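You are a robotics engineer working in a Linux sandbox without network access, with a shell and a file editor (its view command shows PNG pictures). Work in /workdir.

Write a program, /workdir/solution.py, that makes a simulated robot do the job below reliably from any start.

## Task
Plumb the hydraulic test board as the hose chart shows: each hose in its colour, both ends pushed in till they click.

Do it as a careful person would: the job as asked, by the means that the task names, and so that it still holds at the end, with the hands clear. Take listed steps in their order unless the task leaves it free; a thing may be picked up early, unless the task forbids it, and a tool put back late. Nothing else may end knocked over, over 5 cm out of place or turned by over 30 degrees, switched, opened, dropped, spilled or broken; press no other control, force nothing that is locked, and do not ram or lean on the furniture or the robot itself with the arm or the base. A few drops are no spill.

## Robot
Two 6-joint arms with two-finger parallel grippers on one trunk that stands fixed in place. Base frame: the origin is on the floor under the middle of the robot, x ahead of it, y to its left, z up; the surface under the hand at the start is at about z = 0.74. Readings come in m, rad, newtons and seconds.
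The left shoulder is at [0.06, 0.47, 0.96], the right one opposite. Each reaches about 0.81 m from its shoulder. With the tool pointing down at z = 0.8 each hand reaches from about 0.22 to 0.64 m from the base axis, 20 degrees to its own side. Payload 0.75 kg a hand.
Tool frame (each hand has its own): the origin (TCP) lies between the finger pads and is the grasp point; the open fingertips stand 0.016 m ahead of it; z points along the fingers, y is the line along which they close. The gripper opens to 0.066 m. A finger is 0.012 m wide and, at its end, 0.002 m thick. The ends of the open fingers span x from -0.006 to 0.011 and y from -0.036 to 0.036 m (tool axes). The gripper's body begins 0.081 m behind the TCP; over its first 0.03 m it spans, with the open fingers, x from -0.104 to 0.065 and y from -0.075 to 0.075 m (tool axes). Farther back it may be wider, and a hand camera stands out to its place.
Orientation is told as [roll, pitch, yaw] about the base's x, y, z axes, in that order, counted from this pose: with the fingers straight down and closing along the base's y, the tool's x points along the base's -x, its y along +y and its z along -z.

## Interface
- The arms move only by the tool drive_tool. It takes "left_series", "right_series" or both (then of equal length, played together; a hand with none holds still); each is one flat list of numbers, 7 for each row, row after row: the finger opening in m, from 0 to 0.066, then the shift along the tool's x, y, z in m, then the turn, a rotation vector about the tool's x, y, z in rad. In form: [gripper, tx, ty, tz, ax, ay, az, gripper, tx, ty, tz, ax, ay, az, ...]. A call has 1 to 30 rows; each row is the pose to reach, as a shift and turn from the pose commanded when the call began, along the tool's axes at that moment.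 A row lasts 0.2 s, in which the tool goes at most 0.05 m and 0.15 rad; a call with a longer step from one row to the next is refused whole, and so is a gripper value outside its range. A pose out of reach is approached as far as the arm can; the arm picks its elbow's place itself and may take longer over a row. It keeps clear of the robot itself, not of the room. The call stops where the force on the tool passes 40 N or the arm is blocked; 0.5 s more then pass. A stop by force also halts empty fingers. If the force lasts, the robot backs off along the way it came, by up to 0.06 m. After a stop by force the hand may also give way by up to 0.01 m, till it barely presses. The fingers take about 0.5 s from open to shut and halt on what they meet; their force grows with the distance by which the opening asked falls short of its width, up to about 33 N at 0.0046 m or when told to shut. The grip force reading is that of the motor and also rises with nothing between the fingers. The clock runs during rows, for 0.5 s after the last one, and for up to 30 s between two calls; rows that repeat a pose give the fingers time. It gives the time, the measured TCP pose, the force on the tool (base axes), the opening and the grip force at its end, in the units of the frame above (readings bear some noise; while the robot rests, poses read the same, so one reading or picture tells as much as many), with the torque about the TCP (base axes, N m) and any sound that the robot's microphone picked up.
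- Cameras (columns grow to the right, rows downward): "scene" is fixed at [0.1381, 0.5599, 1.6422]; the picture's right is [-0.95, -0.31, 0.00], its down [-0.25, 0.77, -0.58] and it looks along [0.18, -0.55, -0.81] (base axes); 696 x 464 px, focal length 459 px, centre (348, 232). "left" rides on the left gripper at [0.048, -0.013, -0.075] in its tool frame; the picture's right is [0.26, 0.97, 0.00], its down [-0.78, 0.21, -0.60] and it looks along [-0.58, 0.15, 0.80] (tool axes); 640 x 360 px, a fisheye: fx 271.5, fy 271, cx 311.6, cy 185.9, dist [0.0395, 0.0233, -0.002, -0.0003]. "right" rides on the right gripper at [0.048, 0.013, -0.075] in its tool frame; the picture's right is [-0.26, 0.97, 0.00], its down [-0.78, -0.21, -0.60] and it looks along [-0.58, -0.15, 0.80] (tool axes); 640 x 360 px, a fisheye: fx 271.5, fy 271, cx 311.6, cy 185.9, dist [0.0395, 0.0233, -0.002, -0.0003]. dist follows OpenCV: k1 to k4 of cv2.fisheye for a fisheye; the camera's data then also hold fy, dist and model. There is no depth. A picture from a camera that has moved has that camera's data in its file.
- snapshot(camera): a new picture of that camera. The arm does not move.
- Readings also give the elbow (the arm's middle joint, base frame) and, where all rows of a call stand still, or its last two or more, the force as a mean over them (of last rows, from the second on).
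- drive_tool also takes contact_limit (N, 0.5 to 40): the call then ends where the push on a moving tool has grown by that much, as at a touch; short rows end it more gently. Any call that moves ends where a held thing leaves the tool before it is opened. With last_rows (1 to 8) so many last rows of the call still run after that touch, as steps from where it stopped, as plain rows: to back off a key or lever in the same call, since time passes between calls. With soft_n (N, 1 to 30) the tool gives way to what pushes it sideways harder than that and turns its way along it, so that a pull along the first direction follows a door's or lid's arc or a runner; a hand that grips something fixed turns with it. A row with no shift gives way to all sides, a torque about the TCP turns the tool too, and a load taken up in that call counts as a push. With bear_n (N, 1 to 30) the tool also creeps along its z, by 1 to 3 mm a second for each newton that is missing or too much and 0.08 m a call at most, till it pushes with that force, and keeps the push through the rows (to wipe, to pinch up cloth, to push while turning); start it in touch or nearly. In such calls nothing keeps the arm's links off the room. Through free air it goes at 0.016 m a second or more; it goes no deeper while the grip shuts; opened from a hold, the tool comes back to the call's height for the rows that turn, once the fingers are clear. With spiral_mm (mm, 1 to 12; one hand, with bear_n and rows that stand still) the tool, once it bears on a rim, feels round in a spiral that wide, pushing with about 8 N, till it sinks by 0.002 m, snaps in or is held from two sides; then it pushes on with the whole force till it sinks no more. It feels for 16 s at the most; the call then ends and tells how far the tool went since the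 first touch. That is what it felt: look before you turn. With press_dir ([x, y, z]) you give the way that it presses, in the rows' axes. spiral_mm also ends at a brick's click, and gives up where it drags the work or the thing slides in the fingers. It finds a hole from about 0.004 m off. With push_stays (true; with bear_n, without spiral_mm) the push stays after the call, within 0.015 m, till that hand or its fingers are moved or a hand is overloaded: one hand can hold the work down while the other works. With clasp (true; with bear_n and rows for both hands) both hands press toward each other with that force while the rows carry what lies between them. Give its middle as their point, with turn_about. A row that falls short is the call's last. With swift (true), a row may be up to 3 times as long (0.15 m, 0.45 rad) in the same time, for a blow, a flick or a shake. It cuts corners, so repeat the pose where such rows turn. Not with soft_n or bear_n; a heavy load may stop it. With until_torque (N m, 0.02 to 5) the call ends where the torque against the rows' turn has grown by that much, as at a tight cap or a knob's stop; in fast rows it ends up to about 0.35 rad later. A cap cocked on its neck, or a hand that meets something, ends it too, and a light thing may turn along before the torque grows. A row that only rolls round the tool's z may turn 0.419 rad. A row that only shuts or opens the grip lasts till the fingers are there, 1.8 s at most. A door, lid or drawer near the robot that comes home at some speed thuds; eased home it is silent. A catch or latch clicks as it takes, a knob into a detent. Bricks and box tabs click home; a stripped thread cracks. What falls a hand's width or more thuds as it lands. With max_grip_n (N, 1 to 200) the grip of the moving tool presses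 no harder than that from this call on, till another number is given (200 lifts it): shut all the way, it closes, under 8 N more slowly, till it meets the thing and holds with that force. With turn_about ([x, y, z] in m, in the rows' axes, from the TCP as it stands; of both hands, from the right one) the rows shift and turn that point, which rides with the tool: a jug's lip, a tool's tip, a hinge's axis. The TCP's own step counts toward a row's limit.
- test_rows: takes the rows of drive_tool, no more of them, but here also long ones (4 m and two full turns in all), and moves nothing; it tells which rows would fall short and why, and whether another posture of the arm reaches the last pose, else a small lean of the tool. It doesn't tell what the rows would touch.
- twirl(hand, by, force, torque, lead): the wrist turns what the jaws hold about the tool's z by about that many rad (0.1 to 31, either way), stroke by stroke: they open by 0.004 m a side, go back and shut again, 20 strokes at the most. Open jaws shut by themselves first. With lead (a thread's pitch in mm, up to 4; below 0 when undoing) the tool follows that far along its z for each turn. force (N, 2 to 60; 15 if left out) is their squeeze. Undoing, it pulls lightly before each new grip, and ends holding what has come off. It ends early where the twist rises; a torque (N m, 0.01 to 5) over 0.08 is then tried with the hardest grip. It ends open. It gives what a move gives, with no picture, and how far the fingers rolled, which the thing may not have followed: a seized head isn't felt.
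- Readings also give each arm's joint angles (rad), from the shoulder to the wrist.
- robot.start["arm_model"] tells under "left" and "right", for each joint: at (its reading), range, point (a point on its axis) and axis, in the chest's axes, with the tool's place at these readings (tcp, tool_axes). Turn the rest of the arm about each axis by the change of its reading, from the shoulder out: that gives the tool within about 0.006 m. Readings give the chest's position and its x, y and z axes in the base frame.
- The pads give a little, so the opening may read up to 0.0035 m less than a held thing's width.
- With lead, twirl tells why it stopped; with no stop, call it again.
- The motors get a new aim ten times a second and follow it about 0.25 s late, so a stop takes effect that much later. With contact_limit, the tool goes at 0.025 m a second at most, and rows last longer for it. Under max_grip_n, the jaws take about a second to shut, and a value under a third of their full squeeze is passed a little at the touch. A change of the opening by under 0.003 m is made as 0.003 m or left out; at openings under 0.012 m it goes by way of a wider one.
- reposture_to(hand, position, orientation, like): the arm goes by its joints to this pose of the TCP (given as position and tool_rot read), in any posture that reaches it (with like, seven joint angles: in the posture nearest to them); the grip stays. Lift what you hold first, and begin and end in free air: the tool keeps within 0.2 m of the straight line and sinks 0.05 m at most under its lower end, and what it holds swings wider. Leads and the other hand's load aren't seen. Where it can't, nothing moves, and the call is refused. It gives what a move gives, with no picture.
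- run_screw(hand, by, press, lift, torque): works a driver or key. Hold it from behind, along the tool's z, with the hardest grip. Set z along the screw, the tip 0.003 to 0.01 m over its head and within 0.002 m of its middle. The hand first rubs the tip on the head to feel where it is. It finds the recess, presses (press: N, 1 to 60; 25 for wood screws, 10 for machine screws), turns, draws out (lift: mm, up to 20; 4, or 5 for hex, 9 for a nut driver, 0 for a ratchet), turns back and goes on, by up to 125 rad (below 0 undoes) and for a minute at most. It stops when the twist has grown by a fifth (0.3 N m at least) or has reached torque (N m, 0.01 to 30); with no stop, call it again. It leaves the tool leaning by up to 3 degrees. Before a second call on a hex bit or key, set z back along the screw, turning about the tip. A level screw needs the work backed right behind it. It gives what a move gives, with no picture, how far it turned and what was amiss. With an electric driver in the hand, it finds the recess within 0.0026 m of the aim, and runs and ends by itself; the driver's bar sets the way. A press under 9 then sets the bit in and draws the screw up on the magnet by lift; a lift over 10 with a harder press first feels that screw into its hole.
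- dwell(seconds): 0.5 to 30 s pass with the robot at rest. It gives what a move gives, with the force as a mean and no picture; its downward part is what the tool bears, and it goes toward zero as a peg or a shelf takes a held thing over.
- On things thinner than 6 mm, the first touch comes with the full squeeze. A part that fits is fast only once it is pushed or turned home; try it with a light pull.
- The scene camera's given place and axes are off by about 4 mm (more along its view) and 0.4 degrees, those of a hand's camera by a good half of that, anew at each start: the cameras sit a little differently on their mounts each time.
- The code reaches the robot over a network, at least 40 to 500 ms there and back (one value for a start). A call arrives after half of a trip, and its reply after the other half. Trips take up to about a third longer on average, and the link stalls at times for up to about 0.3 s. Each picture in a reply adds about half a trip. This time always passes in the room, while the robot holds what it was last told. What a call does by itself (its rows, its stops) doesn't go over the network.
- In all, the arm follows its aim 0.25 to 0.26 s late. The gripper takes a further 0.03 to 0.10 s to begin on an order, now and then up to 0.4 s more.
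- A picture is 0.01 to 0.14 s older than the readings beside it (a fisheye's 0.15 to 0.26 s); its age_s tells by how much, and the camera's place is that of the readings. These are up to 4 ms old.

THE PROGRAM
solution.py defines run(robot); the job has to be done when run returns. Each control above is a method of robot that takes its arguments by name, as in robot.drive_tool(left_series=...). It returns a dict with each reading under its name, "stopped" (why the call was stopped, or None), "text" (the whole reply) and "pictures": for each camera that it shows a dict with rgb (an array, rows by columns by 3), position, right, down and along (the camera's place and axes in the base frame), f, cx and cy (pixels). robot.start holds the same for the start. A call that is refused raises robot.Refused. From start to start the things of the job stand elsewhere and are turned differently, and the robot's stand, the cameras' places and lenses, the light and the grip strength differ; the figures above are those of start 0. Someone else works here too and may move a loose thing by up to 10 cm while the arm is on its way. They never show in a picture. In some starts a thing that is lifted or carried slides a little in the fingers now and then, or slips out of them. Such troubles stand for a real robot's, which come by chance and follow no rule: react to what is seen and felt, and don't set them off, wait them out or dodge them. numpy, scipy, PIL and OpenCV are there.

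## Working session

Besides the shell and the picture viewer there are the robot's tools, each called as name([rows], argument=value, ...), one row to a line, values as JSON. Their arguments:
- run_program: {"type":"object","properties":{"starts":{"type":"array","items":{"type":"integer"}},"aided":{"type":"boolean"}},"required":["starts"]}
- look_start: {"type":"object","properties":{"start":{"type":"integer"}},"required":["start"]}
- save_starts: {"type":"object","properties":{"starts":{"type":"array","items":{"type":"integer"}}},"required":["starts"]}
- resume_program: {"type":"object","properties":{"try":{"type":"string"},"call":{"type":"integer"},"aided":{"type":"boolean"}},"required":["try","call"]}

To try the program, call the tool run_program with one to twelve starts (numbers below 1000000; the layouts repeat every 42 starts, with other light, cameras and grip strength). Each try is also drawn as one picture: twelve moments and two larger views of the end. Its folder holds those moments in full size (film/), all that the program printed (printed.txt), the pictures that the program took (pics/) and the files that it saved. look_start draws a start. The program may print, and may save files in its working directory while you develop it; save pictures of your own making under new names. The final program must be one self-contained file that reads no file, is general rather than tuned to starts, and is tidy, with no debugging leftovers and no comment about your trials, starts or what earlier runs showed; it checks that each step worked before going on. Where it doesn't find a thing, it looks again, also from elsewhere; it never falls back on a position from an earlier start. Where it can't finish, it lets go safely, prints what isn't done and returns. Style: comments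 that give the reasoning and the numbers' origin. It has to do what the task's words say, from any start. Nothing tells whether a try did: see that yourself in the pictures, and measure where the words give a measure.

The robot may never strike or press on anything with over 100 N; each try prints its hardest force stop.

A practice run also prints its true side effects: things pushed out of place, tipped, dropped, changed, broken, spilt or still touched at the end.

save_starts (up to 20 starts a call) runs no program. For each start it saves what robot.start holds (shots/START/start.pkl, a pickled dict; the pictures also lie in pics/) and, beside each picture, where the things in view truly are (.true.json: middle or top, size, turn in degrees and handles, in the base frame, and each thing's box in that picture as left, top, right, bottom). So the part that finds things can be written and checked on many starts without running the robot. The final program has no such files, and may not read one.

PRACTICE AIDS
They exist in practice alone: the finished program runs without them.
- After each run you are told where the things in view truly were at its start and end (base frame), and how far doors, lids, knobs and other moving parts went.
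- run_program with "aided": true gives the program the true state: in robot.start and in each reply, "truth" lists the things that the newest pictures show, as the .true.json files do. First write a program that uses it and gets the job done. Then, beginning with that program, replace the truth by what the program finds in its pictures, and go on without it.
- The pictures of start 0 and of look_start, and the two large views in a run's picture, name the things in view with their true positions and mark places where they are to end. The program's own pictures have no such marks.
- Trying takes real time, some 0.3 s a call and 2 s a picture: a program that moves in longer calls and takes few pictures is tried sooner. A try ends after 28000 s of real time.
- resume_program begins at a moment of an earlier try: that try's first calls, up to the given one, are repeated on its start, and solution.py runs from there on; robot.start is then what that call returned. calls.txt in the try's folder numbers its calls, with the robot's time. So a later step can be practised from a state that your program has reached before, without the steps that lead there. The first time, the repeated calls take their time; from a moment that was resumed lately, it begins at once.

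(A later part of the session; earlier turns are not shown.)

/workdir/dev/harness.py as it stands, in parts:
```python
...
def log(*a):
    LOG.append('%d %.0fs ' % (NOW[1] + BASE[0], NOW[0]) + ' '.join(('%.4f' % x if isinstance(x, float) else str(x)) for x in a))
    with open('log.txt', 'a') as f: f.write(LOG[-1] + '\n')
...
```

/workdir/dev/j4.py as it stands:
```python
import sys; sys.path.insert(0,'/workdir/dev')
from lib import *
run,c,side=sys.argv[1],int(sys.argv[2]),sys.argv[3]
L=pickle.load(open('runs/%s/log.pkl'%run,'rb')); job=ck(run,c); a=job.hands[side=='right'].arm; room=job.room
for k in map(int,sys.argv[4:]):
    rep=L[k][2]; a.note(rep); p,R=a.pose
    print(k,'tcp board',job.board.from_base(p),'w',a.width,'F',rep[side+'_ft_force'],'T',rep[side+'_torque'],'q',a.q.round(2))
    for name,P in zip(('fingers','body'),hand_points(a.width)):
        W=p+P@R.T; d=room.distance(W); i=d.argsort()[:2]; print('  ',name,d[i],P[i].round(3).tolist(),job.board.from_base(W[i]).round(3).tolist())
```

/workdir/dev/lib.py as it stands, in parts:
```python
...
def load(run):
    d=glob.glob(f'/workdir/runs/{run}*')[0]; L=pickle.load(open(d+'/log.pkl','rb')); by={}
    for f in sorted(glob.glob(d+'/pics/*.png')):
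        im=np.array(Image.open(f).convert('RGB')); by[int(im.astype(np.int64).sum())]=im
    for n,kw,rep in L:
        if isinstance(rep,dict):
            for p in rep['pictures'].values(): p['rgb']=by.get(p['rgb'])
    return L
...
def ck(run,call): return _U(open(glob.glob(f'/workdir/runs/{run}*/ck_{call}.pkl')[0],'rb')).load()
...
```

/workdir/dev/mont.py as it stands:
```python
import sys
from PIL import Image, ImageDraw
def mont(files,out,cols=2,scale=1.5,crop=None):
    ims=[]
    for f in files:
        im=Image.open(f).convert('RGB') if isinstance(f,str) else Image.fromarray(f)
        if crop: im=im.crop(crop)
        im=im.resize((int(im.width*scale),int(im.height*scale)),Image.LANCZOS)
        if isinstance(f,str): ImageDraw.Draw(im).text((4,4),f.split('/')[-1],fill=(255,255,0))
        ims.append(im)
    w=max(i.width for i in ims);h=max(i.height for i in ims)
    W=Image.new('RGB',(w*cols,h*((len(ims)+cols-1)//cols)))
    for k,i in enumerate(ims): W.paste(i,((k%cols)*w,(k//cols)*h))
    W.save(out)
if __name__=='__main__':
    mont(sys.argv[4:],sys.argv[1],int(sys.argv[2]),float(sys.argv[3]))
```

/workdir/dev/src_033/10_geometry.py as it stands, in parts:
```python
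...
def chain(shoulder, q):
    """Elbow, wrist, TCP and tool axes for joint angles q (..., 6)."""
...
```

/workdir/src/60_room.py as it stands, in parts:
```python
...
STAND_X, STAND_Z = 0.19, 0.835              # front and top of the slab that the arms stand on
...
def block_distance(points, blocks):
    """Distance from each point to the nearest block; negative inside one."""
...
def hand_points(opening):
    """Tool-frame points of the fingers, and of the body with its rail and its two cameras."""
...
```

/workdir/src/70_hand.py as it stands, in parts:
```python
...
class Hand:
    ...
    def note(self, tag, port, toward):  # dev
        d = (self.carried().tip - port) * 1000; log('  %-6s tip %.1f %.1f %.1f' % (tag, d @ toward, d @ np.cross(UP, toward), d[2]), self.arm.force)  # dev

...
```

```bash
cd /workdir; bash dev/brief.sh 034_start10; echo; bash dev/brief.sh 034_start17
```

```text
 <14 left [ 1.4 -0.3  0.1 -1.5  0.3  2.7 -2.   1.8  3.4 -0.4 -0.1  0. ] [0.3048 0.0666 0.0156] [0.974 1.003 1.022]> <28 right [-3.  -1.1  0.8  9.8 -2.6 -1.9 -1.2  2.6  3.4 -0.4  0.1 -0. ] [0.3065 0.0712 0.0142] [0.979 1.    1.022]> <29 [0.27 0.36 0.75 0.54 0.69 0.64 0.7  0.99 0.73 0.66 0.82 0.89 1.38 0.67]>
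35 89s passes [('white', 'left'), ('blue', 'right'), ('yellow', 'right')]:
35 89s give white left: pick[dip1 s0.86 th70.8 b27.1 n4.3 w12.3] laid
55 128s receive white right: cl? pick[dip1 s0.57 th89.4 b23.2 n4.6 w12.3] laid
75 177s give blue right: pick[dip4 s0.60 th89.1 b23.4 n3.3 w12.3] laid
93 215s receive blue left: pick[dip8 s0.58 th69.2 b22.6 n3.9 w12.3] laid
114 262s give yellow right: L pick[dip-1 s0.72 th52.5 b23.2 n2.9 w12.3] laid
138 337s receive yellow left: cl? <147 on board 0 0 ['mid [0.3055 0.0461 0.7973] az -119 dip 59 s 0.38']> <149 on board 0 0.1000 ['mid [0.4359 0.1068 0.7411] az -158 dip 53 s 0.55', 'mid [0.4097 0.1189 0.788 ] az -176 dip> cl? <155 on board 0 0 ['mid [0.3232 0.2438 0.7974] az -12 dip -4 s 0.34', 'mid [0.3075 0.0439 0.8017] az -54 dip 78 s 0> <157 on board 0 0.1000 ['mid [0.4182 0.1175 0.7966] az -16 dip -20 s 0.50', 'mid [0.438  0.1156 0.7878] az -17 dip > <159 on board 0 -0.1000 ['mid [0.3019 0.0519 0.764 ] az 64 dip 39 s 0.69', 'mid [0.3005 0.0579 0.7466] az 63 dip 38> pick[dip14 s0.60 th69.9 b24.1 n4.6 w10.9] laid
184 435s passes [('white', 'left')]:
184 435s give white left: L cl? L L cl? L L cl? L cl? L cl?
232 548s receive white right: <236 on board 0 0 ['mid [0.6088 0.15   0.802 ] az -102 dip 21 s 0.53', 'mid [0.6326 0.1563 0.7895] az -101 dip 22 s> cl? <242 on board 0 0 ['mid [ 0.4625 -0.0459  0.8054] az 29 dip -25 s 0.49', 'mid [ 0.4712 -0.0543  0.7916] az 35 dip -> <244 on board 0 0.1000 ['mid [0.3155 0.0316 0.7906] az 94 dip 11 s 0.50', 'mid [ 0.3119 -0.0031  0.8027] az 108 dip> <246 on board 0 -0.1000 ['mid [ 0.3157 -0.0003  0.7942] az -96 dip -28 s 0.53', 'mid [0.3113 0.0736 0.8058] az -105> cl? <254 on board 0 0 ['mid [0.6045 0.1487 0.8043] az -103 dip 17 s 0.53', 'mid [0.6365 0.1569 0.788 ] az -105 dip 22 s> cl? <260 on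 board 0 0 ['mid [0.3129 0.1455 0.7882] az 108 dip 12 s 0.51', 'mid [0.3154 0.1332 0.7949] az 89 dip 38 s 0.> <262 on board 0 0.1000 ['mid [0.3152 0.0332 0.7883] az 95 dip 1 s 0.50', 'mid [0.2932 0.0236 0.8028] az 71 dip -8 s> <264 on board 0 -0.1000 ['mid [ 0.3152 -0.0013  0.792 ] az -98 dip -26 s 0.50', 'mid [0.311  0.1141 0.8033] az 108 > <266 on board 0.1000 0 ['mid [ 0.4671 -0.0436  0.8101] az -15 dip 25 s 0.50', 'mid [0.3197 0.1709 0.7891] az 104 di>
273 638s passes [('white', 'left')]:
273 638s give white left: L cl? L cl? L cl? L cl? L cl?
320 753s receive white right: <324 on board 0 0 ['mid [0.6112 0.151  0.7996] az -100 dip 17 s 0.54', 'mid [0.6337 0.1567 0.7884] az -102 dip 19 s> cl? <330 on board 0 0 ['mid [ 0.4579 -0.0412  0.8098] az 12 dip -7 s 0.51', 'mid [0.6368 0.1469 0.7683] az -26 dip 33 s> <332 on board 0 0.1000 ['mid [0.3153 0.029  0.7931] az 93 dip 26 s 0.51', 'mid [0.3106 0.0137 0.8017] az -132 dip 5> <334 on board 0 -0.1000 ['mid [0.3158 0.0022 0.8021] az -93 dip -22 s 0.45', 'mid [0.3112 0.1377 0.8009] az -109 di> <336 on board 0.1000 0 ['mid [0.3242 0.1669 0.797 ] az 102 dip 8 s 0.50', 'mid [0.3189 0.1728 0.7867] az 100 dip 4 >
337 788s plug green 3 : pick[dip1 s0.82 th52.2 b24.7 n0.6 w12.3] az-75 t(1.7,4.1,0.5) t(1.0,-0.5,-0.6) t(2.8,-0.0,-2.3) SNAP push(-10.4)
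360 833s plug green stick base @3: ? pick[dip-2 s0.68 th72.2 b25.0 n-4.8 w10.5] laid
379 871s plug green stick base @3: MOVED ? pick[dip12 s0.68 th53.2 b25.6 n1.7 w11.9] az-100 t(0.0,9.7,-0.4) t(1.3,-0.1,-4.2) SNAP push(-10.4)
409 935s plug yellow 2 : pick[dip-2 s0.77 th52.3 b24.2 n2.0 w12.3] az-30 t(1.9,-5.9,0.5) t(1.6,-0.1,-2.1) SNAP push(-9.9)
432 982s plug yellow boom rod @2: <432 TROUBLE 6.3074 3> ? STOP@447 pick[dip25 s0.69 th57.9 b46.2 n8.7 w2.1] laid
  File "solution.py", line 1754, in run
    step()
    ~~~~^^
  File "solution.py", line 1728, in work
    self.plumb_all()
    ~~~~~~~~~~~~~~^^
  File "solution.py", line 1733, in plumb_all
    self.plumb(hand)
    ~~~~~~~~~~^^^^^^
  File "solution.py", line 1716, in plumb
    self.connect(hand, *row)
    ~~~~~~~~~~~~^^^^^^^^^^^^
  File "solution.py", line 1688, in connect
    hand.plug_in(name, self.board.port(anchor), TETHERED)
    ~~~~~~~~~~~~^^^^^^^^^^^^^^^^^^^^^^^^^^^^^^^^^^^^^^^^^
  File "solution.py", line 1472, in plug_in
    self.shift(0.015 * UP, pace=0.005, rest=0, learn=False)
    ~~~~~~~~~~^^^^^^^^^^^^^^^^^^^^^^^^^^^^^^^^^^^^^^^^^^^^^
  File "solution.py", line 1053, in shift
    return self.arm.move(self.arm.posture(position + by, axes), pace=pace, **more)
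           ~~~~~~~~~~~~~^^^^^^^^^^^^^^^^^^^^^^^^^^^^^^^^^^^^^^^^^^^^^^^^^^^^^^^^^^
  File "solution.py", line 724, in move
    done = self.send(np.r_[aims, np.tile(aims[-1], (rest, 1))])
  File "solution.py", line 709, in send
    reply = self.note(self.call("drive_tool", **{f"{self.side}_series": numbers(rows)}))
                      ~~~~~~~~~^^^^^^^^^^^^^^^^^^^^^^^^^^^^^^^^^^^^^^^^^^^^^^^^^^^^^^^^
  File "solution.py", line 594, in call
    reply = getattr(self.robot, control)(**arguments)
  File "solution.py", line 1790, in call
    try: rep = getattr(s.r, name)(**kw)
               ~~~~~~~~~~~~~~~~~~^^^^^^
    return self._answer()
           ~~~~~~~~~~~~^^
Refused: row 1 steps farther than a row can; nothing moved

  File "solution.py", line 1754, in run
    step()
    ~~~~^^
  File "solution.py", line 1742, in finish
    hand.set_down()
    ~~~~~~~~~~~~~^^
  File "solution.py", line 1348, in set_down
    self.arm.move(path[clear.sum() - 1], pace=0.02)
    ~~~~~~~~~~~~~^^^^^^^^^^^^^^^^^^^^^^^^^^^^^^^^^^
  File "solution.py", line 724, in move
    done = self.send(np.r_[aims, np.tile(aims[-1], (rest, 1))])
  File "solution.py", line 709, in send
    reply = self.note(self.call("drive_tool", **{f"{self.side}_series": numbers(rows)}))
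                      ~~~~~~~~~^^^^^^^^^^^^^^^^^^^^^^^^^^^^^^^^^^^^^^^^^^^^^^^^^^^^^^^^
  File "solution.py", line 594, in call
    reply = getattr(self.robot, control)(**arguments)
  File "solution.py", line 1790, in call
    try: rep = getattr(s.r, name)(**kw)
               ~~~~~~~~~~~~~~~~~~^^^^^^
    return self._answer()
           ~~~~~~~~~~~~^^
Refused: row 1 steps farther than a row can; nothing moved

453 1027s plug yellow boom rod @2: pick[dip3 s0.59 th51.7 b25.6 n3.9 w11.9] az-75 slide-4.0 t(-80.4,0.9,8.8) <467 Traceback (most recent call last):> <467 Traceback (most recent call last):> <467 END> <467 real 2136 cpu 58>

 <14 left [-0.  -0.4  0.5 -1.6 -1.2  3.   2.  -1.7 -4.8  0.1 -0.1  0. ] [ 0.3972 -0.04   -0.0091] [0.929 1.005 1.07> <28 right [ 0.9  0.3 -0.2 -2.7 -1.  -4.   1.9  0.4 -4.2  0.  -0.1 -0. ] [ 0.4025 -0.0365  0.0016] [0.93  0.989 1.0> <29 [0.11 0.12 0.24 0.09 0.22 0.12 0.21 0.15 0.18 0.18 0.13 0.17 0.17]>
35 91s passes [('white', 'left'), ('blue', 'right'), ('yellow', 'right')]:
35 91s give white left: pick[dip3 s0.84 th89.7 b23.5 n2.4 w12.2] laid
53 127s receive white right: pick[dip5 s0.60 th-90.8 b23.5 n-4.0 w12.2] laid
75 194s give blue right: pick[dip1 s0.70 th89.7 b22.5 n3.3 w12.2] laid
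93 232s receive blue left: pick[dip9 s0.69 th-89.0 b21.1 n-2.8 w12.2] laid
113 284s give yellow right: pick[dip0 s0.78 th89.7 b23.9 n3.6 w12.2] laid
132 330s receive yellow left: pick[dip6 s0.75 th-90.5 b21.2 n-2.6 w12.2] laid
159 394s passes []:
159 394s plug green 3 : pick[dip-0 s0.81 th52.4 b22.4 n0.6 w12.2] az-20 t(1.0,-5.2,-0.1) t(1.7,-0.0,-2.3) SNAP push(-10.0)
183 438s plug green stick base @3: ? pick[dip36 s0.71 th51.7 b25.4 n1.7 w11.8] az-90 t(1.2,5.5,0.9) t(0.7,0.1,-3.2) SNAP push(-10.0)
205 488s plug yellow 2 : pick[dip-0 s0.79 th57.1 b24.9 n-0.5 w12.2] az-25 t(1.6,-6.1,0.6) t(1.0,0.1,-2.3) SNAP push(-9.7)
228 537s plug yellow boom rod @2: ? pick[dip32 s0.72 th52.5 b23.9 n3.8 w11.5] az-75 t(1.3,5.6,0.4) t(0.4,0.5,-3.8) SNAP push(-10.6)
250 587s plug yellow 1 : pick[dip-1 s0.77 th52.4 b24.2 n0.3 w12.2] az-20 t(1.3,-5.6,0.3) t(0.7,-0.3,-3.5) SNAP push(-9.8)
272 636s plug yellow boom base @1: ? LOOSE pick[dip-1 s0.77 th89.1 b24.1 n3.1 w11.8] laid
288 671s plug yellow boom base @1: LOOSE pick[dip0 s0.76 th88.6 b23.8 n2.8 w12.2] laid
303 703s plug yellow boom base @1: LOOSE pick[dip-1 s0.77 th89.3 b24.2 n3.5 w10.6] laid
317 732s plug yellow boom base @1: LOOSE pick[dip0 s0.78 th88.5 b22.9 n3.4 w11.5] laid
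332 765s plug yellow boom base @1: LOOSE pick[dip1 s0.78 th89.3 b24.4 n3.5 w11.8] laid
347 797s plug yellow boom base @1: LOOSE pick[dip1 s0.78 th88.8 b22.8 n3.2 w11.8] laid
362 829s plug yellow boom base @1: LOOSE pick[dip1 s0.78 th89.6 b24.0 n2.8 w11.8] laid
377 862s plug yellow boom base @1: ? LOOSE pick[dip0 s0.77 th88.7 b23.6 n3.5 w11.8] laid
393 896s plug yellow boom base @1: LOOSE pick[dip1 s0.79 th88.6 b23.0 n3.6 w11.8] laid
408 929s plug yellow boom base @1: pick[dip0 s0.60 th56.8 b24.3 n0.1 w12.2] az-95 slide4.0 t(1.2,7.3,0.1) t(-0.1,0.4,-3.9) SNAP push(-10.7)
429 977s plug blue T : pick[dip15 s0.70 th53.0 b25.2 n4.3 w12.2] az-15 t(1.2,-5.9,-0.6) t(1.5,-0.5,-4.3) SNAP push(-9.9)
452 1024s plug blue tank @T: ? pick[dip-2 s0.75 th63.7 b24.9 n0.0 w12.2] az-75 t(1.7,6.1,-0.2) t(0.7,0.3,-4.2) SNAP push(-10.9)
474 1075s plug red P : pick[dip0 s0.82 th52.1 b23.1 n1.2 w12.2] az-15 t(2.6,-6.3,0.1) t(1.4,0.4,-3.5) SNAP push(-9.5)
496 1124s plug red pump @P: ? pick[dip-1 s0.81 th63.5 b25.6 n1.6 w12.2] az-80 t(0.8,4.0,-0.0) t(0.8,-0.0,-4.1) SNAP push(-10.5)
519 1181s plug green 4 : pick[dip-0 s0.76 th51.9 b24.5 n-0.2 w12.2] az15 t(2.2,5.9,0.2) t(1.3,-0.6,-3.6) SNAP push(-9.9)
541 1227s plug green stick rod @4: ? <549 crowded 1> pick[dip9 s0.75 th52.0 b22.9 n2.6 w11.8] az85 t(0.5,-6.2,-0.0) t(-0.1,-0.7,-3.9) SNAP push(-10.0)
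564 1282s plug white 5 : pick[dip1 s0.84 th52.3 b24.3 n-0.1 w12.2] az15 t(1.1,5.9,0.7) t(1.0,-0.8,-3.1) SNAP push(-9.8)
586 1328s plug white bucket base @5: ? pick[dip3 s0.84 th57.3 b23.8 n2.9 w12.2] az65 t(0.6,-6.8,0.5) t(0.1,-0.5,-2.0) SNAP push(-9.7)
608 1382s plug white 6 : pick[dip0 s0.84 th52.1 b23.9 n-1.0 w12.2] az15 t(2.6,5.9,-0.8) t(1.2,-0.5,-3.4) SNAP push(-9.7)
630 1436s plug white bucket rod @6: ? pick[dip13 s0.77 th52.7 b24.1 n4.5 w12.2] az85 t(0.8,-7.8,0.6) t(-0.6,-1.0,-3.1) SNAP push(-9.7)
653 1488s inspect left:
658 1500s inspect right: <663 END> <663 real 3293 cpu 53>
```

View /workdir/runs/034_start10/film.png

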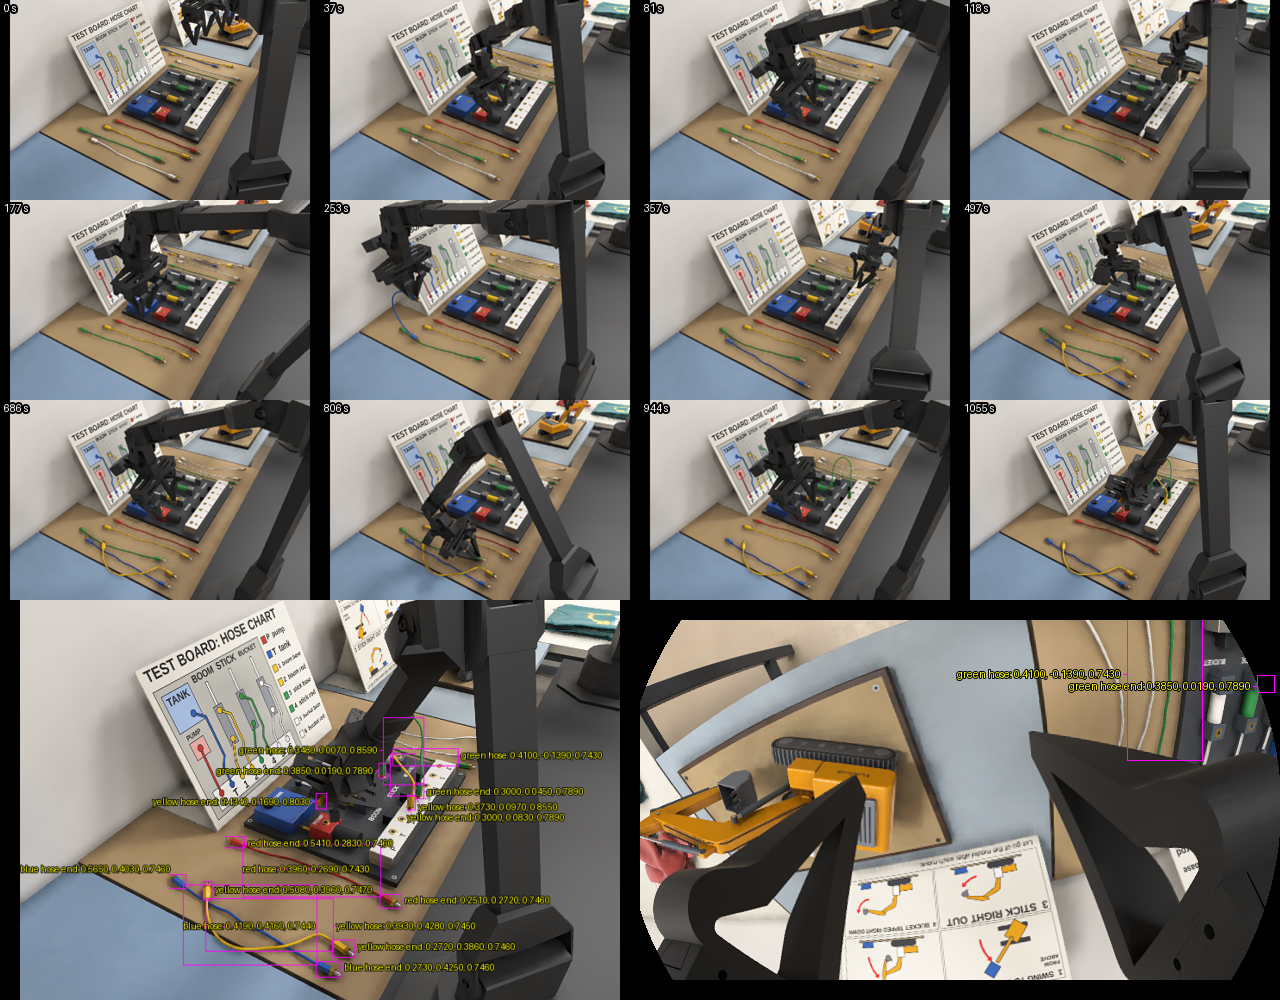

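```bash
cd /workdir; sed -n '/^432/,/^467/p' runs/034_start10/log.txt | cut -c1-260 | head -40; cat dev/t4.py; python3 dev/t4.py runs/034_start10 463 469 | cut -c1-600
```

```text
432 982s   ck
432 982s == plug yellow boom rod anchor 2
432 982s TROUBLE 6.3074 3
435 990s  loose end? ['mid [0.2846 0.3735 0.7753] az 170 dip 1 s 0.62[true [-12.6  12.5 -29.3] dip 0]', 'mid [0.3485 0.272  0.7543] az 125 dip 20 s 0.61[true [-2.5 -7.  -4.3] dip 24]', 'mid [0.3496 0.2702 0.7675] az 124 dip 30 s 0.58[true [ -3.6  -5.2 -17.5] d
440 1003s   close look mid [0.3489 0.2724 0.7511] az 125 dip 23 s 0.64 [true [-2.9 -7.4 -1.1] dip 24]
442 1008s   above mid [0.3493 0.2717 0.7512] az 125 dip 25 s 0.69 now 0.77 firm [24. 52.  0.  0.  4.] 0.0240 [-0.65  0.57  1.86  0.1   0.98  0.25]
447 1017s STOPPED left joints allow a turn about the tool's z of: [2.793, -3.142] | stops so far: 1, the hardest at 46 N | stopped in row 2 (left hand): the force on the tool passed its limit at 46 N (the readings are 
448 1018s   picked mid [0.3494 0.2719 0.7512] az 125 dip 25 s 0.69 [true [-2.4 -6.9 -1.2] dip 24] miss [-22.1  15.8  -5.1] theta 57.9 back 46.2 n 8.7 y -6.0 w 0.0021
453 1027s   laid mid [0.3252 0.2994 0.7461] az 85 dip -0 s 1.00 [-0.89  0.62  1.89  0.43  1.09  0.48]
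453 1027s   ck
453 1027s == plug yellow boom rod anchor 2
457 1034s   close look mid [0.3247 0.2939 0.75  ] az 103 dip 3 s 0.76 [true [-1.7 -5.9 -3. ] dip 6]
459 1039s   above mid [0.3249 0.2938 0.75  ] az 104 dip 3 s 0.76 now 0.75 firm [24. 52.  0.  0.  4.] 0.0240 [-0.8   0.67  1.8   0.32  1.22  0.35]
462 1043s   picked mid [0.3249 0.2939 0.75  ] az 104 dip 3 s 0.59 [true [ 3.1 -7.9 -3. ] dip 9] miss [-1.   1.  -0.8] theta 51.7 back 25.6 n 3.9 y -0.8 w 0.0119
463 1045s   port boom rod az -75 [-0.52  0.64  1.84  1.48 -0.6  -0.9 ]
466 1053s   hold: slide -4.0 score 0.50 w 0.0119 [true [ -4.7 -12.1   2.4] dip 65]
466 1053s   rings 1 [ 0.1  0.3 -0.1]
467 1055s   tap    tip -80.4 0.9 8.8 [-6.   4.4  4.4]
import pickle,sys,numpy as np
np.set_printoptions(precision=4,suppress=True,linewidth=200)
L=pickle.load(open(sys.argv[1]+'/log.pkl','rb'))
for k in range(int(sys.argv[2]),int(sys.argv[3])):
    n,kw,rep=L[k]
    if n=='drive_tool':
        s=[x for x in kw if x.endswith('series')][0]; side=s.split('_')[0]; r=np.reshape(kw[s],(-1,7))
        print(k,side,len(r),r[-1].round(4),rep[side+'_position'],rep[side+'_ft_force'],rep[side+'_gripper_width'],rep[side+'_grip_force'],rep['stopped'],[l for l in rep['text'].split('\n') if 'heard' in l])
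    else: print(k,n,rep if isinstance(rep,str) else '')
463 left 3 [ 0.      0.0208  0.0004 -0.0279  0.004  -0.0045 -0.0002] [0.3278, 0.2696, 0.7869] [7.2, -8.2, -7.4] 0.0119 33.4 None []
464 left 27 [ 0.     -0.1249  0.0835 -0.1578  0.0592 -1.4996 -0.022 ] [0.4112, 0.1529, 0.8474] [-6.9, 4.9, 4.8] 0.0119 33.2 None []
465 left 12 [ 0.      0.0197  0.0002  0.0157  0.0011 -0.0004  0.    ] [0.4154, 0.1606, 0.8246] [-7.4, 5.3, 3.5] 0.0119 33.1 None []
466 snapshot 
467 left 11 [ 0.      0.0346 -0.0008  0.0203  0.0172  0.0193 -0.021 ] [0.4216, 0.1668, 0.816] [-6.0, 4.4, 4.4] 0.0119 32.5 None []Traceback (most recent call last):
  File "/workdir/dev/t4.py", line 8, in <module>
    print(k,side,len(r),r[-1].round(4),rep[side+'_position'],rep[side+'_ft_force'],rep[side+'_gripper_width'],rep[side+'_grip_force'],rep['stopped'],[l for l in rep['text'].split('\n') if 'heard' in l])
                                       ~~~^^^^^^^^^^^^^^^^^^
TypeError: string indices must be integers, not 'str'
```

```bash
cd /workdir; python3 - <<'E'
import pickle,numpy as np
L=pickle.load(open('runs/034_start10/log.pkl','rb'))
for k in (441,443,444,445,446,447,463,464,465,467):
    n,kw,rep=L[k]
    if n!='drive_tool': continue
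    print(k,len(kw['left_series'])//7,rep['left_position'],rep['left_joint angles'],rep['left_elbow'],rep['left_ft_force'],'|',' | '.join(l for l in rep['text'].split('\n') if not l.startswith(('left_', 'right_', 'chest', 't:')))[:700])
print([k for k in L[464][2]])
import collections,re,glob
C=collections.Counter()
for f in glob.glob('runs/03[0-4]*/log.pkl'):
    for k,(n,kw,rep) in enumerate(pickle.load(open(f,'rb'))):
        if isinstance(rep,dict) and n=='drive_tool':
            for l in rep['text'].split('\n'):
                if not l.startswith(('left_', 'right_', 'chest', 't:')): 
                    key=re.sub(r'-?[\d.]+','#',l)[:160]; C[key]+=1
                    if 'short' in l: print(f,k,l[:200])
for k,v in C.most_common(): print(v,k)
E
```

```text
441 20 [0.3665, 0.2449, 0.7775] [0.684, 0.571, 0.0, 1.775, -0.112, 1.037, -0.209] [0.2239, 0.3359, 1.1802] [1.4, -1.8, 4.8] | left joints allow a turn about the tool's z of: [2.793, -3.142]
443 7 [0.3748, 0.2384, 0.7678] [0.677, 0.574, 0.0, 1.796, -0.103, 0.935, -0.222] [0.2261, 0.3368, 1.1791] [4.2, -4.1, 17.9] | left joints allow a turn about the tool's z of: [2.793, -3.142]
444 3 [0.3701, 0.2409, 0.768] [0.679, 0.572, 0.0, 1.801, -0.101, 0.951, -0.208] [0.226, 0.336, 1.18] [10.1, -8.0, -3.2] | left joints allow a turn about the tool's z of: [2.793, -3.142]
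445 12 [0.3697, 0.2408, 0.7682] [0.677, 0.534, 0.0, 1.868, -0.101, 0.85, -0.199] [0.219, 0.3419, 1.1878] [14.2, -12.3, 14.2] | left joints allow a turn about the tool's z of: [2.793, -3.142]
447 2 [0.3621, 0.2345, 0.7681] [0.7, 0.553, 0.0, 1.836, -0.089, 0.909, -0.211] [0.22, 0.3361, 1.1841] [4.0, -5.7, 3.6] | left joints allow a turn about the tool's z of: [2.793, -3.142] | stops so far: 1, the hardest at 46 N | stopped in row 2 (left hand): the force on the tool passed its limit at 46 N (the readings are from after the stop); the commanded pose is now the measured one
463 3 [0.3278, 0.2696, 0.7869] [0.826, 0.613, 0.0, 1.782, -0.323, 1.292, -0.323] [0.21, 0.3069, 1.1708] [7.2, -8.2, -7.4] | left joints allow a turn about the tool's z of: [2.618, -3.316] | stops so far: 1, the hardest at 46 N
464 27 [0.4112, 0.1529, 0.8474] [0.744, 0.311, 0.0, 2.122, -1.421, 0.021, 0.86] [0.1691, 0.369, 1.2269] [-6.9, 4.9, 4.8] | left hand out of reach, approached as far as the arm can: row 20 (row 20: the arm can't take that pose from this posture; short by 0.006 m and 0.052 rad) | left joints allow a turn about the tool's z of: [5.411, -2.793] | stops so far: 1, the hardest at 46 N
465 12 [0.4154, 0.1606, 0.8246] [0.724, 0.37, 0.0, 2.14, -2.927, 0.08, 2.349] [0.1828, 0.361, 1.218] [-7.4, 5.3, 3.5] | left joints allow a turn about the tool's z of: [5.411, -0.349] | stops so far: 1, the hardest at 46 N
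467 11 [0.4216, 0.1668, 0.816] [0.702, 0.396, 0.0, 2.138, -3.051, 0.098, 2.459] [0.1899, 0.36, 1.2142] [-6.0, 4.4, 4.4] | left hand out of reach, approached as far as the arm can: row 3 (row 3: joint 4 at its end (1 is at the shoulder); short by 0.007 m and 0.017 rad) | left joints allow a turn about the tool's z of: [5.411, -0.524] | stops so far: 1, the hardest at 46 N
['stopped', 'text', 't', 'left_position', 'left_tool_rot', 'left_ft_force', 'left_torque', 'left_gripper_width', 'left_grip_force', 'left_joint angles', 'left_elbow', 'left hand out of reach, approached as far as the arm can', 'right_position', 'right_tool_rot', 'right_ft_force', 'right_torque', 'right_gripper_width', 'right_grip_force', 'right_joint angles', 'right_elbow', "left joints allow a turn about the tool's z of", 'chest position', 'chest axes', 'stops so far', 'truth', 'pictures']
runs/030_start3/log.pkl 166 left hand out of reach, approached as far as the arm can: row 3 (row 3: the arm would meet the robot's body; short by 0.013 m and 0.017 rad)
runs/030_start3/log.pkl 173 left hand out of reach, approached as far as the arm can: row 3 (row 3: the arm would meet the robot's body; short by 0.005 m and 0.0 rad)
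runs/030_start3/log.pkl 179 left hand out of reach, approached as far as the arm can: row 3 (row 3: the arm would meet the robot's body; short by 0.008 m and 0.017 rad)
runs/030_start3/log.pkl 185 left hand out of reach, approached as far as the arm can: row 1 (row 1: the arm would meet the robot's body; short by 0.015 m and 0.0 rad)
runs/030_start3/log.pkl 191 left hand out of reach, approached as far as the arm can: row 2 (row 2: the arm would meet the robot's body; short by 0.026 m and 0.0 rad)
runs/034_start10/log.pkl 429 left hand out of reach, approached as far as the arm can: row 3 (row 3: the arm would meet the robot's body; short by 0.004 m and 0.0 rad)
runs/034_start10/log.pkl 432 left hand out of reach, approached as far as the arm can: row 2 (row 2: the arm would meet the robot's body; short by 0.009 m and 0.0 rad)
runs/034_start10/log.pkl 464 left hand out of reach, approached as far as the arm can: row 20 (row 20: the arm can't take that pose from this posture; short by 0.006 m and 0.052 rad)
runs/034_start10/log.pkl 467 left hand out of reach, approached as far as the arm can: row 3 (row 3: joint 4 at its end (1 is at the shoulder); short by 0.007 m and 0.017 rad)
1536 left joints allow a turn about the tool's z of: [#, #]
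818 right joints allow a turn about the tool's z of: [#, #]
273 stops so far: #, the hardest at # N
67 heard: snap
41 stopped in row # (left hand): the force on the tool passed its limit at # N (the readings are from after the stop); the commanded pose is now the measured one
8 stopped in row # (right hand): the force on the tool passed its limit at # N (the readings are from after the stop); the commanded pose is now the measured one
7 heard: pop
7 left hand out of reach, approached as far as the arm can: row # (row #: the arm would meet the robot's body; short by # m and # rad)
5 the left wrist leant on something, up to # N
1 left hand out of reach, approached as far as the arm can: row # (row #: the arm can't take that pose from this posture; short by # m and # rad)
1 left hand out of reach, approached as far as the arm can: row # (row #: joint # at its end (# is at the shoulder); short by # m and # rad)
```

```bash
cd /workdir; python3 - <<'E'
import pickle,numpy as np,glob
np.set_printoptions(precision=3,suppress=True,linewidth=200)
n_=0
for f in sorted(glob.glob('runs/*/log.pkl')):
    L=pickle.load(open(f,'rb')); prev=L[0][2]
    for k,(n,kw,rep) in enumerate(L):
        if n=='reposture_to' and (k>3 or n_<4):
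            n_+=1
            if isinstance(rep,dict):
                s=kw['hand']; print(f[5:15],k,'dt %.1f'%(rep['t']-prev['t']),np.array(rep[s+'_joint angles'])-prev[s+'_joint angles'])
            else: print(f,k,rep)
        if isinstance(rep,dict) and 't' in rep: prev=rep
print('crossings')
tot=0
for f in sorted(glob.glob('runs/03[0-4]*/log.pkl')):
    L=pickle.load(open(f,'rb')); prev=L[0][2]; out=[]
    for k,(n,kw,rep) in enumerate(L):
        if n=='drive_tool' and isinstance(rep,dict):
            s=[x for x in kw if x.endswith('series')][0].split('_')[0]; a,b=np.array(prev[s+'_joint angles']),np.array(rep[s+'_joint angles']); rows=len(kw[s+'_series'])//7
            if a[5]*b[5]<0: out.append('%d:%.2f/%.2f/%.2f'%(k,abs(a[5]-b[5])/rows,abs(a[4]-b[4])/rows,(rep['t']-prev['t']-0.2*rows))); tot+=1
        if isinstance(rep,dict) and 't' in rep: prev=rep
    print(f[5:16],out)
print(tot)
E
```

```text
Traceback (most recent call last):
  File "<stdin>", line 5, in <module>
IndexError: tuple index out of range
```

```bash
cd /workdir; python3 - <<'E'
import pickle,numpy as np,glob
np.set_printoptions(precision=3,suppress=True,linewidth=200)
n_=0
for f in sorted(glob.glob('runs/*/log.pkl')):
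    L=pickle.load(open(f,'rb'))
    if len(L[0])<3: continue
    prev=L[0][2]
    for k,(n,kw,rep) in enumerate(L):
        if n=='reposture_to' and (k>3 or n_<4):
            n_+=1
            if isinstance(rep,dict):
                s=kw['hand']; print(f[5:15],k,'dt %.1f'%(rep['t']-prev['t']),np.array(rep[s+'_joint angles'])-prev[s+'_joint angles'])
            else: print(f,k,rep)
        if isinstance(rep,dict) and 't' in rep: prev=rep
print('crossings')
tot=0
for f in sorted(glob.glob('runs/03[0-4]*/log.pkl')):
    L=pickle.load(open(f,'rb')); prev=L[0][2]; out=[]
    for k,(n,kw,rep) in enumerate(L):
        if n=='drive_tool' and isinstance(rep,dict):
            s=[x for x in kw if x.endswith('series')][0].split('_')[0]; a,b=np.array(prev[s+'_joint angles']),np.array(rep[s+'_joint angles']); rows=len(kw[s+'_series'])//7
            if a[5]*b[5]<0: out.append('%d:%.2f/%.2f/%.1f'%(k,abs(a[5]-b[5])/rows,abs(a[4]-b[4])/rows,(rep['t']-prev['t']-0.2*rows))); tot+=1
        if isinstance(rep,dict) and 't' in rep: prev=rep
    print(f[5:16],' '.join(out))
print(tot)
E
```

```text
009_start0 1 dt 1.2 [ 0.063  0.044  0.     0.03  -0.004 -0.069  0.071]
009_start0 2 dt 1.2 [ 0.061  0.03   0.     0.037  0.004 -0.065  0.066]
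016_start0 7 dt 1.2 [ 0.016  0.015  0.    -0.006  0.039 -0.068 -0.051]
016_start0 14 dt 1.4 [-0.014 -0.058  0.    -0.009 -0.006 -0.002  0.033]
016_start0 21 dt 1.2 [ 0.028 -0.054  0.     0.014 -0.031 -0.002  0.037]
016_start0 28 dt 1.2 [-0.012 -0.061  0.    -0.011 -0.001 -0.002  0.03 ]
016_start0 35 dt 1.2 [-0.02  -0.045  0.    -0.012  0.004 -0.005  0.027]
016_start0 42 dt 1.2 [ 0.    -0.061  0.    -0.005  0.002 -0.002  0.033]
016_start0 49 dt 1.2 [ 0.003 -0.056  0.    -0.003  0.005 -0.009  0.026]
016_start0 56 dt 1.3 [-0.019 -0.06   0.    -0.014 -0.013  0.003  0.044]
016_start0 63 dt 1.1 [ 0.003 -0.065  0.     0.005  0.005 -0.014  0.019]
016_start0 70 dt 1.2 [-0.021 -0.042  0.    -0.01  -0.019 -0.005  0.031]
016_start0 77 dt 1.2 [-0.016 -0.06   0.    -0.01  -0.009 -0.003  0.031]
016_start0 84 dt 1.2 [ 0.009 -0.052  0.     0.    -0.011 -0.017  0.033]
016_start0 91 dt 1.2 [ 0.012 -0.053  0.     0.03  -0.016 -0.016  0.021]
016_start0 98 dt 1.2 [ 0.007 -0.058  0.    -0.004 -0.029 -0.009  0.04 ]
017_start0 7 dt 1.2 [ 0.004 -0.049  0.     0.013 -0.031  0.023  0.044]
022_start0 15 dt 2.2 [ 0.93   0.891  0.    -0.843 -0.308  0.407 -0.445]
022_start4 15 dt 2.5 [ 0.902  1.198  0.    -1.416 -0.34   0.641 -0.55 ]
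022_start5 15 dt 2.2 [ 0.965  1.04   0.    -1.121 -0.285  0.537 -0.455]
crossings
030_start1/ 11:0.10/0.07/1.3 13:0.09/0.08/1.4 25:0.09/0.06/1.4 27:0.08/0.07/1.3 86:0.08/0.07/0.8 89:0.07/0.07/1.3 105:0.08/0.10/0.9 132:0.08/0.06/1.3 146:0.07/0.07/0.8 149:0.08/0.07/1.3
030_start2/ 11:0.09/0.06/1.3 13:0.09/0.08/1.3 25:0.09/0.05/1.2 27:0.08/0.07/1.4 44:0.07/0.05/0.8 53:0.05/0.01/1.0 68:0.08/0.07/0.8 77:0.08/0.07/0.9 94:0.06/0.05/0.7 103:0.05/0.04/1.0 122:0.10/0.04/0.8 131:0.09/0.04/0.8
030_start3/ 11:0.10/0.07/1.3 13:0.09/0.08/1.3 25:0.09/0.06/1.2 27:0.08/0.07/1.3 65:0.08/0.08/0.7 74:0.07/0.06/1.2 91:0.08/0.08/0.8 100:0.07/0.06/1.2 114:0.08/0.08/0.8 135:0.08/0.08/0.9
031_start3/ 
032_start1/ 11:0.10/0.07/1.3 13:0.09/0.08/1.4 25:0.09/0.06/1.3 27:0.08/0.07/1.4
032_start2/ 11:0.09/0.06/1.2 13:0.09/0.08/1.3 25:0.09/0.05/1.3 27:0.08/0.07/1.3 43:0.08/0.05/0.9 91:0.08/0.05/1.0 107:0.09/0.04/1.1
033_start6/ 11:0.09/0.07/1.2 13:0.09/0.08/1.2 25:0.09/0.06/1.1 27:0.08/0.07/1.2 187:0.08/0.09/0.8 198:0.07/0.08/0.8 249:0.07/0.07/0.8 259:0.07/0.07/0.9 316:0.08/0.07/0.8 326:0.08/0.07/0.9 361:0.09/0.06/0.8 370:0.07/0.07/1.0 433:0.08/0.06/0.7 443:0.08/0.06/0.8 480:0.08/0.06/0.8 489:0.08/0.07/1.1 524:0.07/0.03/0.8 533:0.08/0.05/1.0 597:0.08/0.05/0.8 606:0.08/0.07/0.8
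033_start7/ 11:0.09/0.07/1.8 13:0.09/0.08/1.7 25:0.09/0.06/1.8 27:0.08/0.07/1.7 69:0.07/0.02/0.9 71:0.01/0.00/1.0 187:0.08/0.09/1.0 196:0.07/0.08/1.1 233:0.07/0.07/1.0 242:0.07/0.07/1.1 268:0.06/0.06/1.8 271:0.05/0.05/2.1 286:0.08/0.05/1.0 295:0.08/0.08/1.1 331:0.08/0.06/1.0 340:0.07/0.07/1.1 389:0.08/0.06/1.0 399:0.07/0.07/1.1 436:0.08/0.06/0.9 445:0.07/0.07/1.2 480:0.07/0.04/1.2 489:0.07/0.04/1.2 569:0.08/0.04/1.0 578:0.08/0.07/1.0
034_start10 11:0.08/0.05/1.3 13:0.08/0.07/1.2 24:0.10/0.07/1.2 26:0.10/0.08/1.3 133:0.03/0.04/0.7 137:0.03/0.04/0.8 351:0.08/0.05/0.8 361:0.09/0.04/0.9 401:0.08/0.06/0.8 410:0.07/0.06/0.9
034_start17 24:0.10/0.07/1.4 26:0.09/0.08/1.4 69:0.08/0.02/0.9 70:0.02/0.01/0.9 146:0.07/0.04/0.8 147:0.02/0.02/0.8 197:0.08/0.09/0.9 206:0.08/0.08/1.0 242:0.07/0.08/0.9 251:0.07/0.07/1.0 421:0.08/0.06/0.8 430:0.08/0.08/0.9 466:0.09/0.06/1.1 475:0.08/0.07/1.1 510:0.08/0.05/1.0 519:0.09/0.06/0.9 533:0.09/0.06/0.9 542:0.07/0.02/1.1 578:0.09/0.07/1.0 587:0.07/0.02/1.1 622:0.06/0.05/0.8 631:0.12/0.07/1.2
119
```

```bash
cd /workdir; ls runs/034_start10/*.pkl | tr '\n' ' '; cat > dev/k5.py <<'E'
import sys; sys.path.insert(0,'/workdir/dev')
from lib import *
for run,c in (('034_start10',432),('030_start3',29),('034_start17',183),('033_start6',29),('033_start7',29)):
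    try: job=ck(run,c)
    except Exception as e: job=ck(run,sorted(int(f.split('ck_')[1][:-4]) for f in glob.glob(f'/workdir/runs/{run}/ck_*'))[0])
    L=pickle.load(open('runs/%s/log.pkl'%run,'rb')); rows=[]
    for k,(n,kw,rep) in enumerate(L):
        if n!='drive_tool' or not isinstance(rep,dict): continue
        side=[x for x in kw if x.endswith('series')][0].split('_')[0]; a=job.hands[side=='right'].arm; a.note(rep)
        out=[]
        for q in (a.read,a.q):
            e,w,p,R=chain(a.shoulder,q); B=p+hand_points(a.width)[1]@R.T; F=w+np.linspace(0,1,6)[:,None]*(e-w)
            S=[(-1,STAND_X,-1,1,STAND_Z)]; db=block_distance(B,S); df=block_distance(F,S)-0.04
            out.append((db.min(),df.min(),B[db.argmin()],hand_points(a.width)[1][db.argmin()],w))
        short="robot's body" in rep['text']
        if short or min(out[0][:2])<0.016: print(run,k,side,'SHORT' if short else '     ','read %.4f %.4f true %.4f %.4f'%(*out[0][:2],*out[1][:2]),out[0][2].round(3),out[0][3],'wrist',out[0][4].round(3))
E
python3 dev/k5.py
```

```text
runs/034_start10/ck_114.pkl runs/034_start10/ck_178.pkl runs/034_start10/ck_267.pkl runs/034_start10/ck_29.pkl runs/034_start10/ck_337.pkl runs/034_start10/ck_360.pkl runs/034_start10/ck_379.pkl runs/034_start10/ck_409.pkl runs/034_start10/ck_432.pkl runs/034_start10/ck_453.pkl runs/034_start10/ck_75.pkl runs/034_start10/log.pkl 034_start10 355 left       read 0.0153 0.0786 true 0.0245 0.0834 [0.2   0.11  0.846] [ 0.022 -0.075 -0.081] wrist [0.257 0.207 0.933]
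034_start10 356 left       read 0.0153 0.0787 true 0.0254 0.0837 [0.202 0.108 0.845] [ 0.022 -0.075 -0.081] wrist [0.259 0.205 0.931]
034_start10 357 left       read 0.0111 0.0720 true 0.0231 0.0771 [0.201 0.107 0.837] [ 0.022 -0.075 -0.081] wrist [0.258 0.204 0.924]
034_start10 358 left       read 0.0112 0.0725 true 0.0233 0.0777 [0.201 0.108 0.837] [ 0.022 -0.075 -0.081] wrist [0.258 0.205 0.924]
034_start10 359 left       read 0.0112 0.0720 true 0.0232 0.0772 [0.201 0.108 0.837] [ 0.022 -0.075 -0.081] wrist [0.258 0.205 0.924]
034_start10 425 left       read -0.0019 0.0785 true 0.0050 0.0789 [0.183 0.12  0.833] [ 0.065 -0.023 -0.085] wrist [0.153 0.17  0.953]
034_start10 427 left       read -0.0091 0.0584 true 0.0037 0.0589 [0.181 0.113 0.813] [ 0.065 -0.023 -0.085] wrist [0.151 0.164 0.933]
034_start10 428 left       read -0.0062 0.0570 true 0.0065 0.0576 [0.184 0.118 0.812] [ 0.065 -0.023 -0.085] wrist [0.154 0.169 0.932]
034_start10 429 left SHORT read -0.0064 0.0504 true 0.0060 0.0510 [0.184 0.118 0.805] [ 0.065 -0.023 -0.085] wrist [0.154 0.167 0.925]
034_start10 430 left       read -0.0065 0.0506 true 0.0057 0.0512 [0.184 0.118 0.805] [ 0.065 -0.023 -0.085] wrist [0.154 0.167 0.926]
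034_start10 431 left       read -0.0063 0.0506 true 0.0057 0.0512 [0.184 0.118 0.805] [ 0.065 -0.023 -0.085] wrist [0.154 0.167 0.926]
034_start10 432 left SHORT read -0.0153 0.0611 true -0.0027 0.0616 [0.175 0.123 0.816] [ 0.065 -0.023 -0.085] wrist [0.145 0.173 0.936]
030_start3 164 left       read 0.0151 0.0227 true 0.0114 0.0256 [0.204 0.002 0.839] [ 0.035 -0.035 -0.135] wrist [0.171 0.048 0.898]
030_start3 165 left       read 0.0091 0.0144 true 0.0102 0.0174 [0.174 0.011 0.844] [ 0.035 -0.035 -0.17 ] wrist [0.171 0.046 0.889]
030_start3 166 left SHORT read 0.0065 0.0121 true 0.0102 0.0151 [0.174 0.011 0.842] [ 0.035 -0.035 -0.17 ] wrist [0.171 0.046 0.887]
030_start3 167 left       read 0.0051 0.0111 true 0.0089 0.0141 [0.175 0.011 0.84 ] [ 0.035 -0.035 -0.17 ] wrist [0.172 0.046 0.886]
030_start3 168 left       read 0.0047 0.0109 true 0.0085 0.0138 [0.175 0.011 0.84 ] [ 0.035 -0.035 -0.17 ] wrist [0.172 0.046 0.886]
030_start3 172 left       read 0.0077 0.0104 true 0.0107 0.0133 [0.177 0.013 0.843] [ 0.035 -0.035 -0.17 ] wrist [0.17  0.051 0.885]
030_start3 173 left SHORT read -0.0105 -0.0080 true -0.0071 -0.0050 [0.178 0.011 0.825] [ 0.035 -0.035 -0.17 ] wrist [0.17  0.05  0.867]
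030_start3 174 left       read -0.0092 -0.0066 true -0.0058 -0.0036 [0.178 0.011 0.826] [ 0.035 -0.035 -0.17 ] wrist [0.17  0.05  0.868]
030_start3 175 left       read 0.0128 0.0146 true 0.0155 0.0175 [0.179 0.007 0.848] [ 0.035 -0.035 -0.17 ] wrist [0.171 0.046 0.89 ]
030_start3 178 left       read 0.0077 0.0104 true 0.0108 0.0134 [0.174 0.006 0.843] [ 0.035 -0.035 -0.17 ] wrist [0.167 0.044 0.885]
030_start3 179 left SHORT read -0.0090 -0.0067 true -0.0062 -0.0037 [0.176 0.005 0.826] [ 0.035 -0.035 -0.17 ] wrist [0.168 0.043 0.868]
030_start3 180 left       read -0.0042 -0.0020 true -0.0013 0.0010 [0.176 0.003 0.831] [ 0.035 -0.035 -0.17 ] wrist [0.169 0.042 0.873]
030_start3 184 left       read -0.0050 -0.0050 true -0.0024 -0.0020 [0.179 0.004 0.83 ] [ 0.035 -0.035 -0.17 ] wrist [0.168 0.044 0.87 ]
030_start3 185 left SHORT read -0.0092 -0.0120 true -0.0084 -0.0089 [0.181 0.004 0.824] [ 0.035 -0.035 -0.17 ] wrist [0.169 0.044 0.863]
030_start3 191 left SHORT read -0.0052 -0.0069 true -0.0035 -0.0039 [0.171 0.003 0.83 ] [ 0.035 -0.035 -0.17 ] wrist [0.159 0.044 0.868]
033_start6 171 left       read 0.0067 0.0653 true 0.0185 0.0664 [ 0.197 -0.014  0.82 ] [ 0.065 -0.023 -0.085] wrist [0.164 0.034 0.94 ]
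033_start6 235 left       read 0.0077 0.0688 true 0.0188 0.0699 [0.198 0.01  0.822] [ 0.065 -0.023 -0.085] wrist [0.161 0.052 0.944]
033_start6 280 left       read 0.0073 0.0712 true 0.0178 0.0722 [0.197 0.036 0.824] [ 0.065 -0.023 -0.085] wrist [0.158 0.073 0.946]
033_start6 348 left       read 0.0053 0.0721 true 0.0156 0.0730 [0.195 0.073 0.825] [ 0.065 -0.023 -0.085] wrist [0.157 0.111 0.947]
033_start6 406 left       read 0.0070 0.0661 true 0.0170 0.0670 [0.197 0.104 0.82 ] [ 0.065 -0.023 -0.085] wrist [0.156 0.142 0.941]
033_start7 317 left       read 0.0152 0.0694 true 0.0097 0.0691 [0.205 0.079 0.822] [ 0.065 -0.023 -0.085] wrist [0.159 0.107 0.944]
033_start7 421 right       read 0.0116 0.0714 true 0.0106 0.0688 [ 0.202 -0.122  0.823] [ 0.065  0.023 -0.085] wrist [ 0.163 -0.157  0.946]
033_start7 467 right       read 0.0106 0.0730 true 0.0098 0.0705 [ 0.201 -0.148  0.826] [ 0.065  0.023 -0.085] wrist [ 0.158 -0.182  0.948]
033_start7 510 right       read 0.0101 0.0726 true 0.0089 0.0705 [ 0.2   -0.184  0.825] [ 0.065  0.023 -0.085] wrist [ 0.159 -0.217  0.948]
```

```bash
cd /workdir; python3 dev/j4.py 034_start10 432 left 441 443 444 445 447; cat dev/pics.py; python3 dev/pics.py 034_start10 v/a.png 2 1 435 440 442 446
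```

```text
441 tcp board [0.0645 0.1819 0.7782] w 0.0241 F [1.4, -1.8, 4.8] T [0.19, 0.27, 0.07] q [-0.65  0.56  1.78  0.09  1.04  0.26]
   fingers [0.0127 0.0129] [[-0.013, -0.027, -0.008], [-0.015, -0.032, -0.016]] [[0.05, 0.155, 0.783], [0.048, 0.148, 0.79]]
   body [0.065  0.0687] [[-0.099, 0.021, -0.095], [-0.099, -0.021, -0.095]] [[0.149, 0.094, 0.845], [0.114, 0.071, 0.845]]
443 tcp board [0.073  0.1757 0.7684] w 0.0241 F [4.2, -4.1, 17.9] T [0.16, 0.48, -0.05] q [-0.64  0.57  1.8   0.08  0.94  0.27]
   fingers [0.0031 0.0035] [[-0.015, -0.032, -0.016], [-0.006, -0.014, 0.016]] [[0.056, 0.143, 0.781], [0.063, 0.165, 0.751]]
   body [0.0641 0.0641] [[-0.022, 0.0, -0.081], [-0.099, 0.021, -0.095]] [[0.093, 0.145, 0.844], [0.154, 0.092, 0.844]]
444 tcp board [0.0683 0.1781 0.7686] w 0.0238 F [10.1, -8.0, -3.2] T [-0.17, -0.02, 0.1] q [-0.65  0.57  1.81  0.08  0.96  0.26]
   fingers [0.0037 0.0037] [[-0.006, -0.014, 0.016], [-0.015, -0.032, -0.016]] [[0.058, 0.168, 0.752], [0.052, 0.145, 0.781]]
   body [0.0622 0.0636] [[-0.099, 0.021, -0.095], [-0.022, 0.0, -0.081]] [[0.151, 0.094, 0.842], [0.089, 0.147, 0.844]]
445 tcp board [0.068  0.1783 0.7687] w 0.0234 F [14.2, -12.3, 14.2] T [-0.06, 0.31, 0.24] q [-0.64  0.53  1.88  0.08  0.86  0.25]
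   fingers [0.0038 0.0038] [[-0.006, -0.014, 0.016], [-0.006, -0.012, 0.016]] [[0.059, 0.167, 0.752], [0.061, 0.169, 0.752]]
   body [0.065  0.0663] [[-0.022, -0.075, -0.081], [-0.022, 0.0, -0.081]] [[0.023, 0.108, 0.845], [0.085, 0.151, 0.846]]
447 tcp board [0.0604 0.1717 0.7687] w 0.0021 F [4.0, -5.7, 3.6] T [0.18, 0.35, 0.1] q [-0.67  0.55  1.84  0.06  0.92  0.27]
   fingers [0.0039 0.0039] [[-0.006, 0.003, 0.016], [-0.006, 0.001, 0.016]] [[0.065, 0.171, 0.752], [0.063, 0.17, 0.752]]
   body [0.0647 0.0648] [[-0.022, 0.019, -0.081], [-0.022, -0.075, -0.081]] [[0.096, 0.152, 0.845], [0.017, 0.101, 0.845]]
# pics.py run out cols scale call call ... : pictures of these calls (numbers as in log.txt)
import sys; sys.path.insert(0,'/workdir/dev')
from lib import *
L=load(sys.argv[1]); d=glob.glob(f'/workdir/runs/{sys.argv[1]}*')[0]
base=int(open(d+'/log.txt').readline().split()[0]) if L[0][2].get('t',0)>0.5 else 0
if os.path.exists(d+'/base.txt'): base=int(open(d+'/base.txt').read())
ims=[]
for a in sys.argv[5:]:
    ks=range(int(a.split('-')[0]),int(a.split('-')[-1])+1)
    for k in ks:
        n,kw,rep=L[k-base]
        if isinstance(rep,dict):
            for s,p in rep['pictures'].items():
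                if p['rgb'] is not None: ims.append(cv2.putText(p['rgb'].copy(),'%d %s'%(k,s),(2,16),0,0.6,(255,255,0),2))
mont(ims,sys.argv[2],int(sys.argv[3]),float(sys.argv[4]))
```

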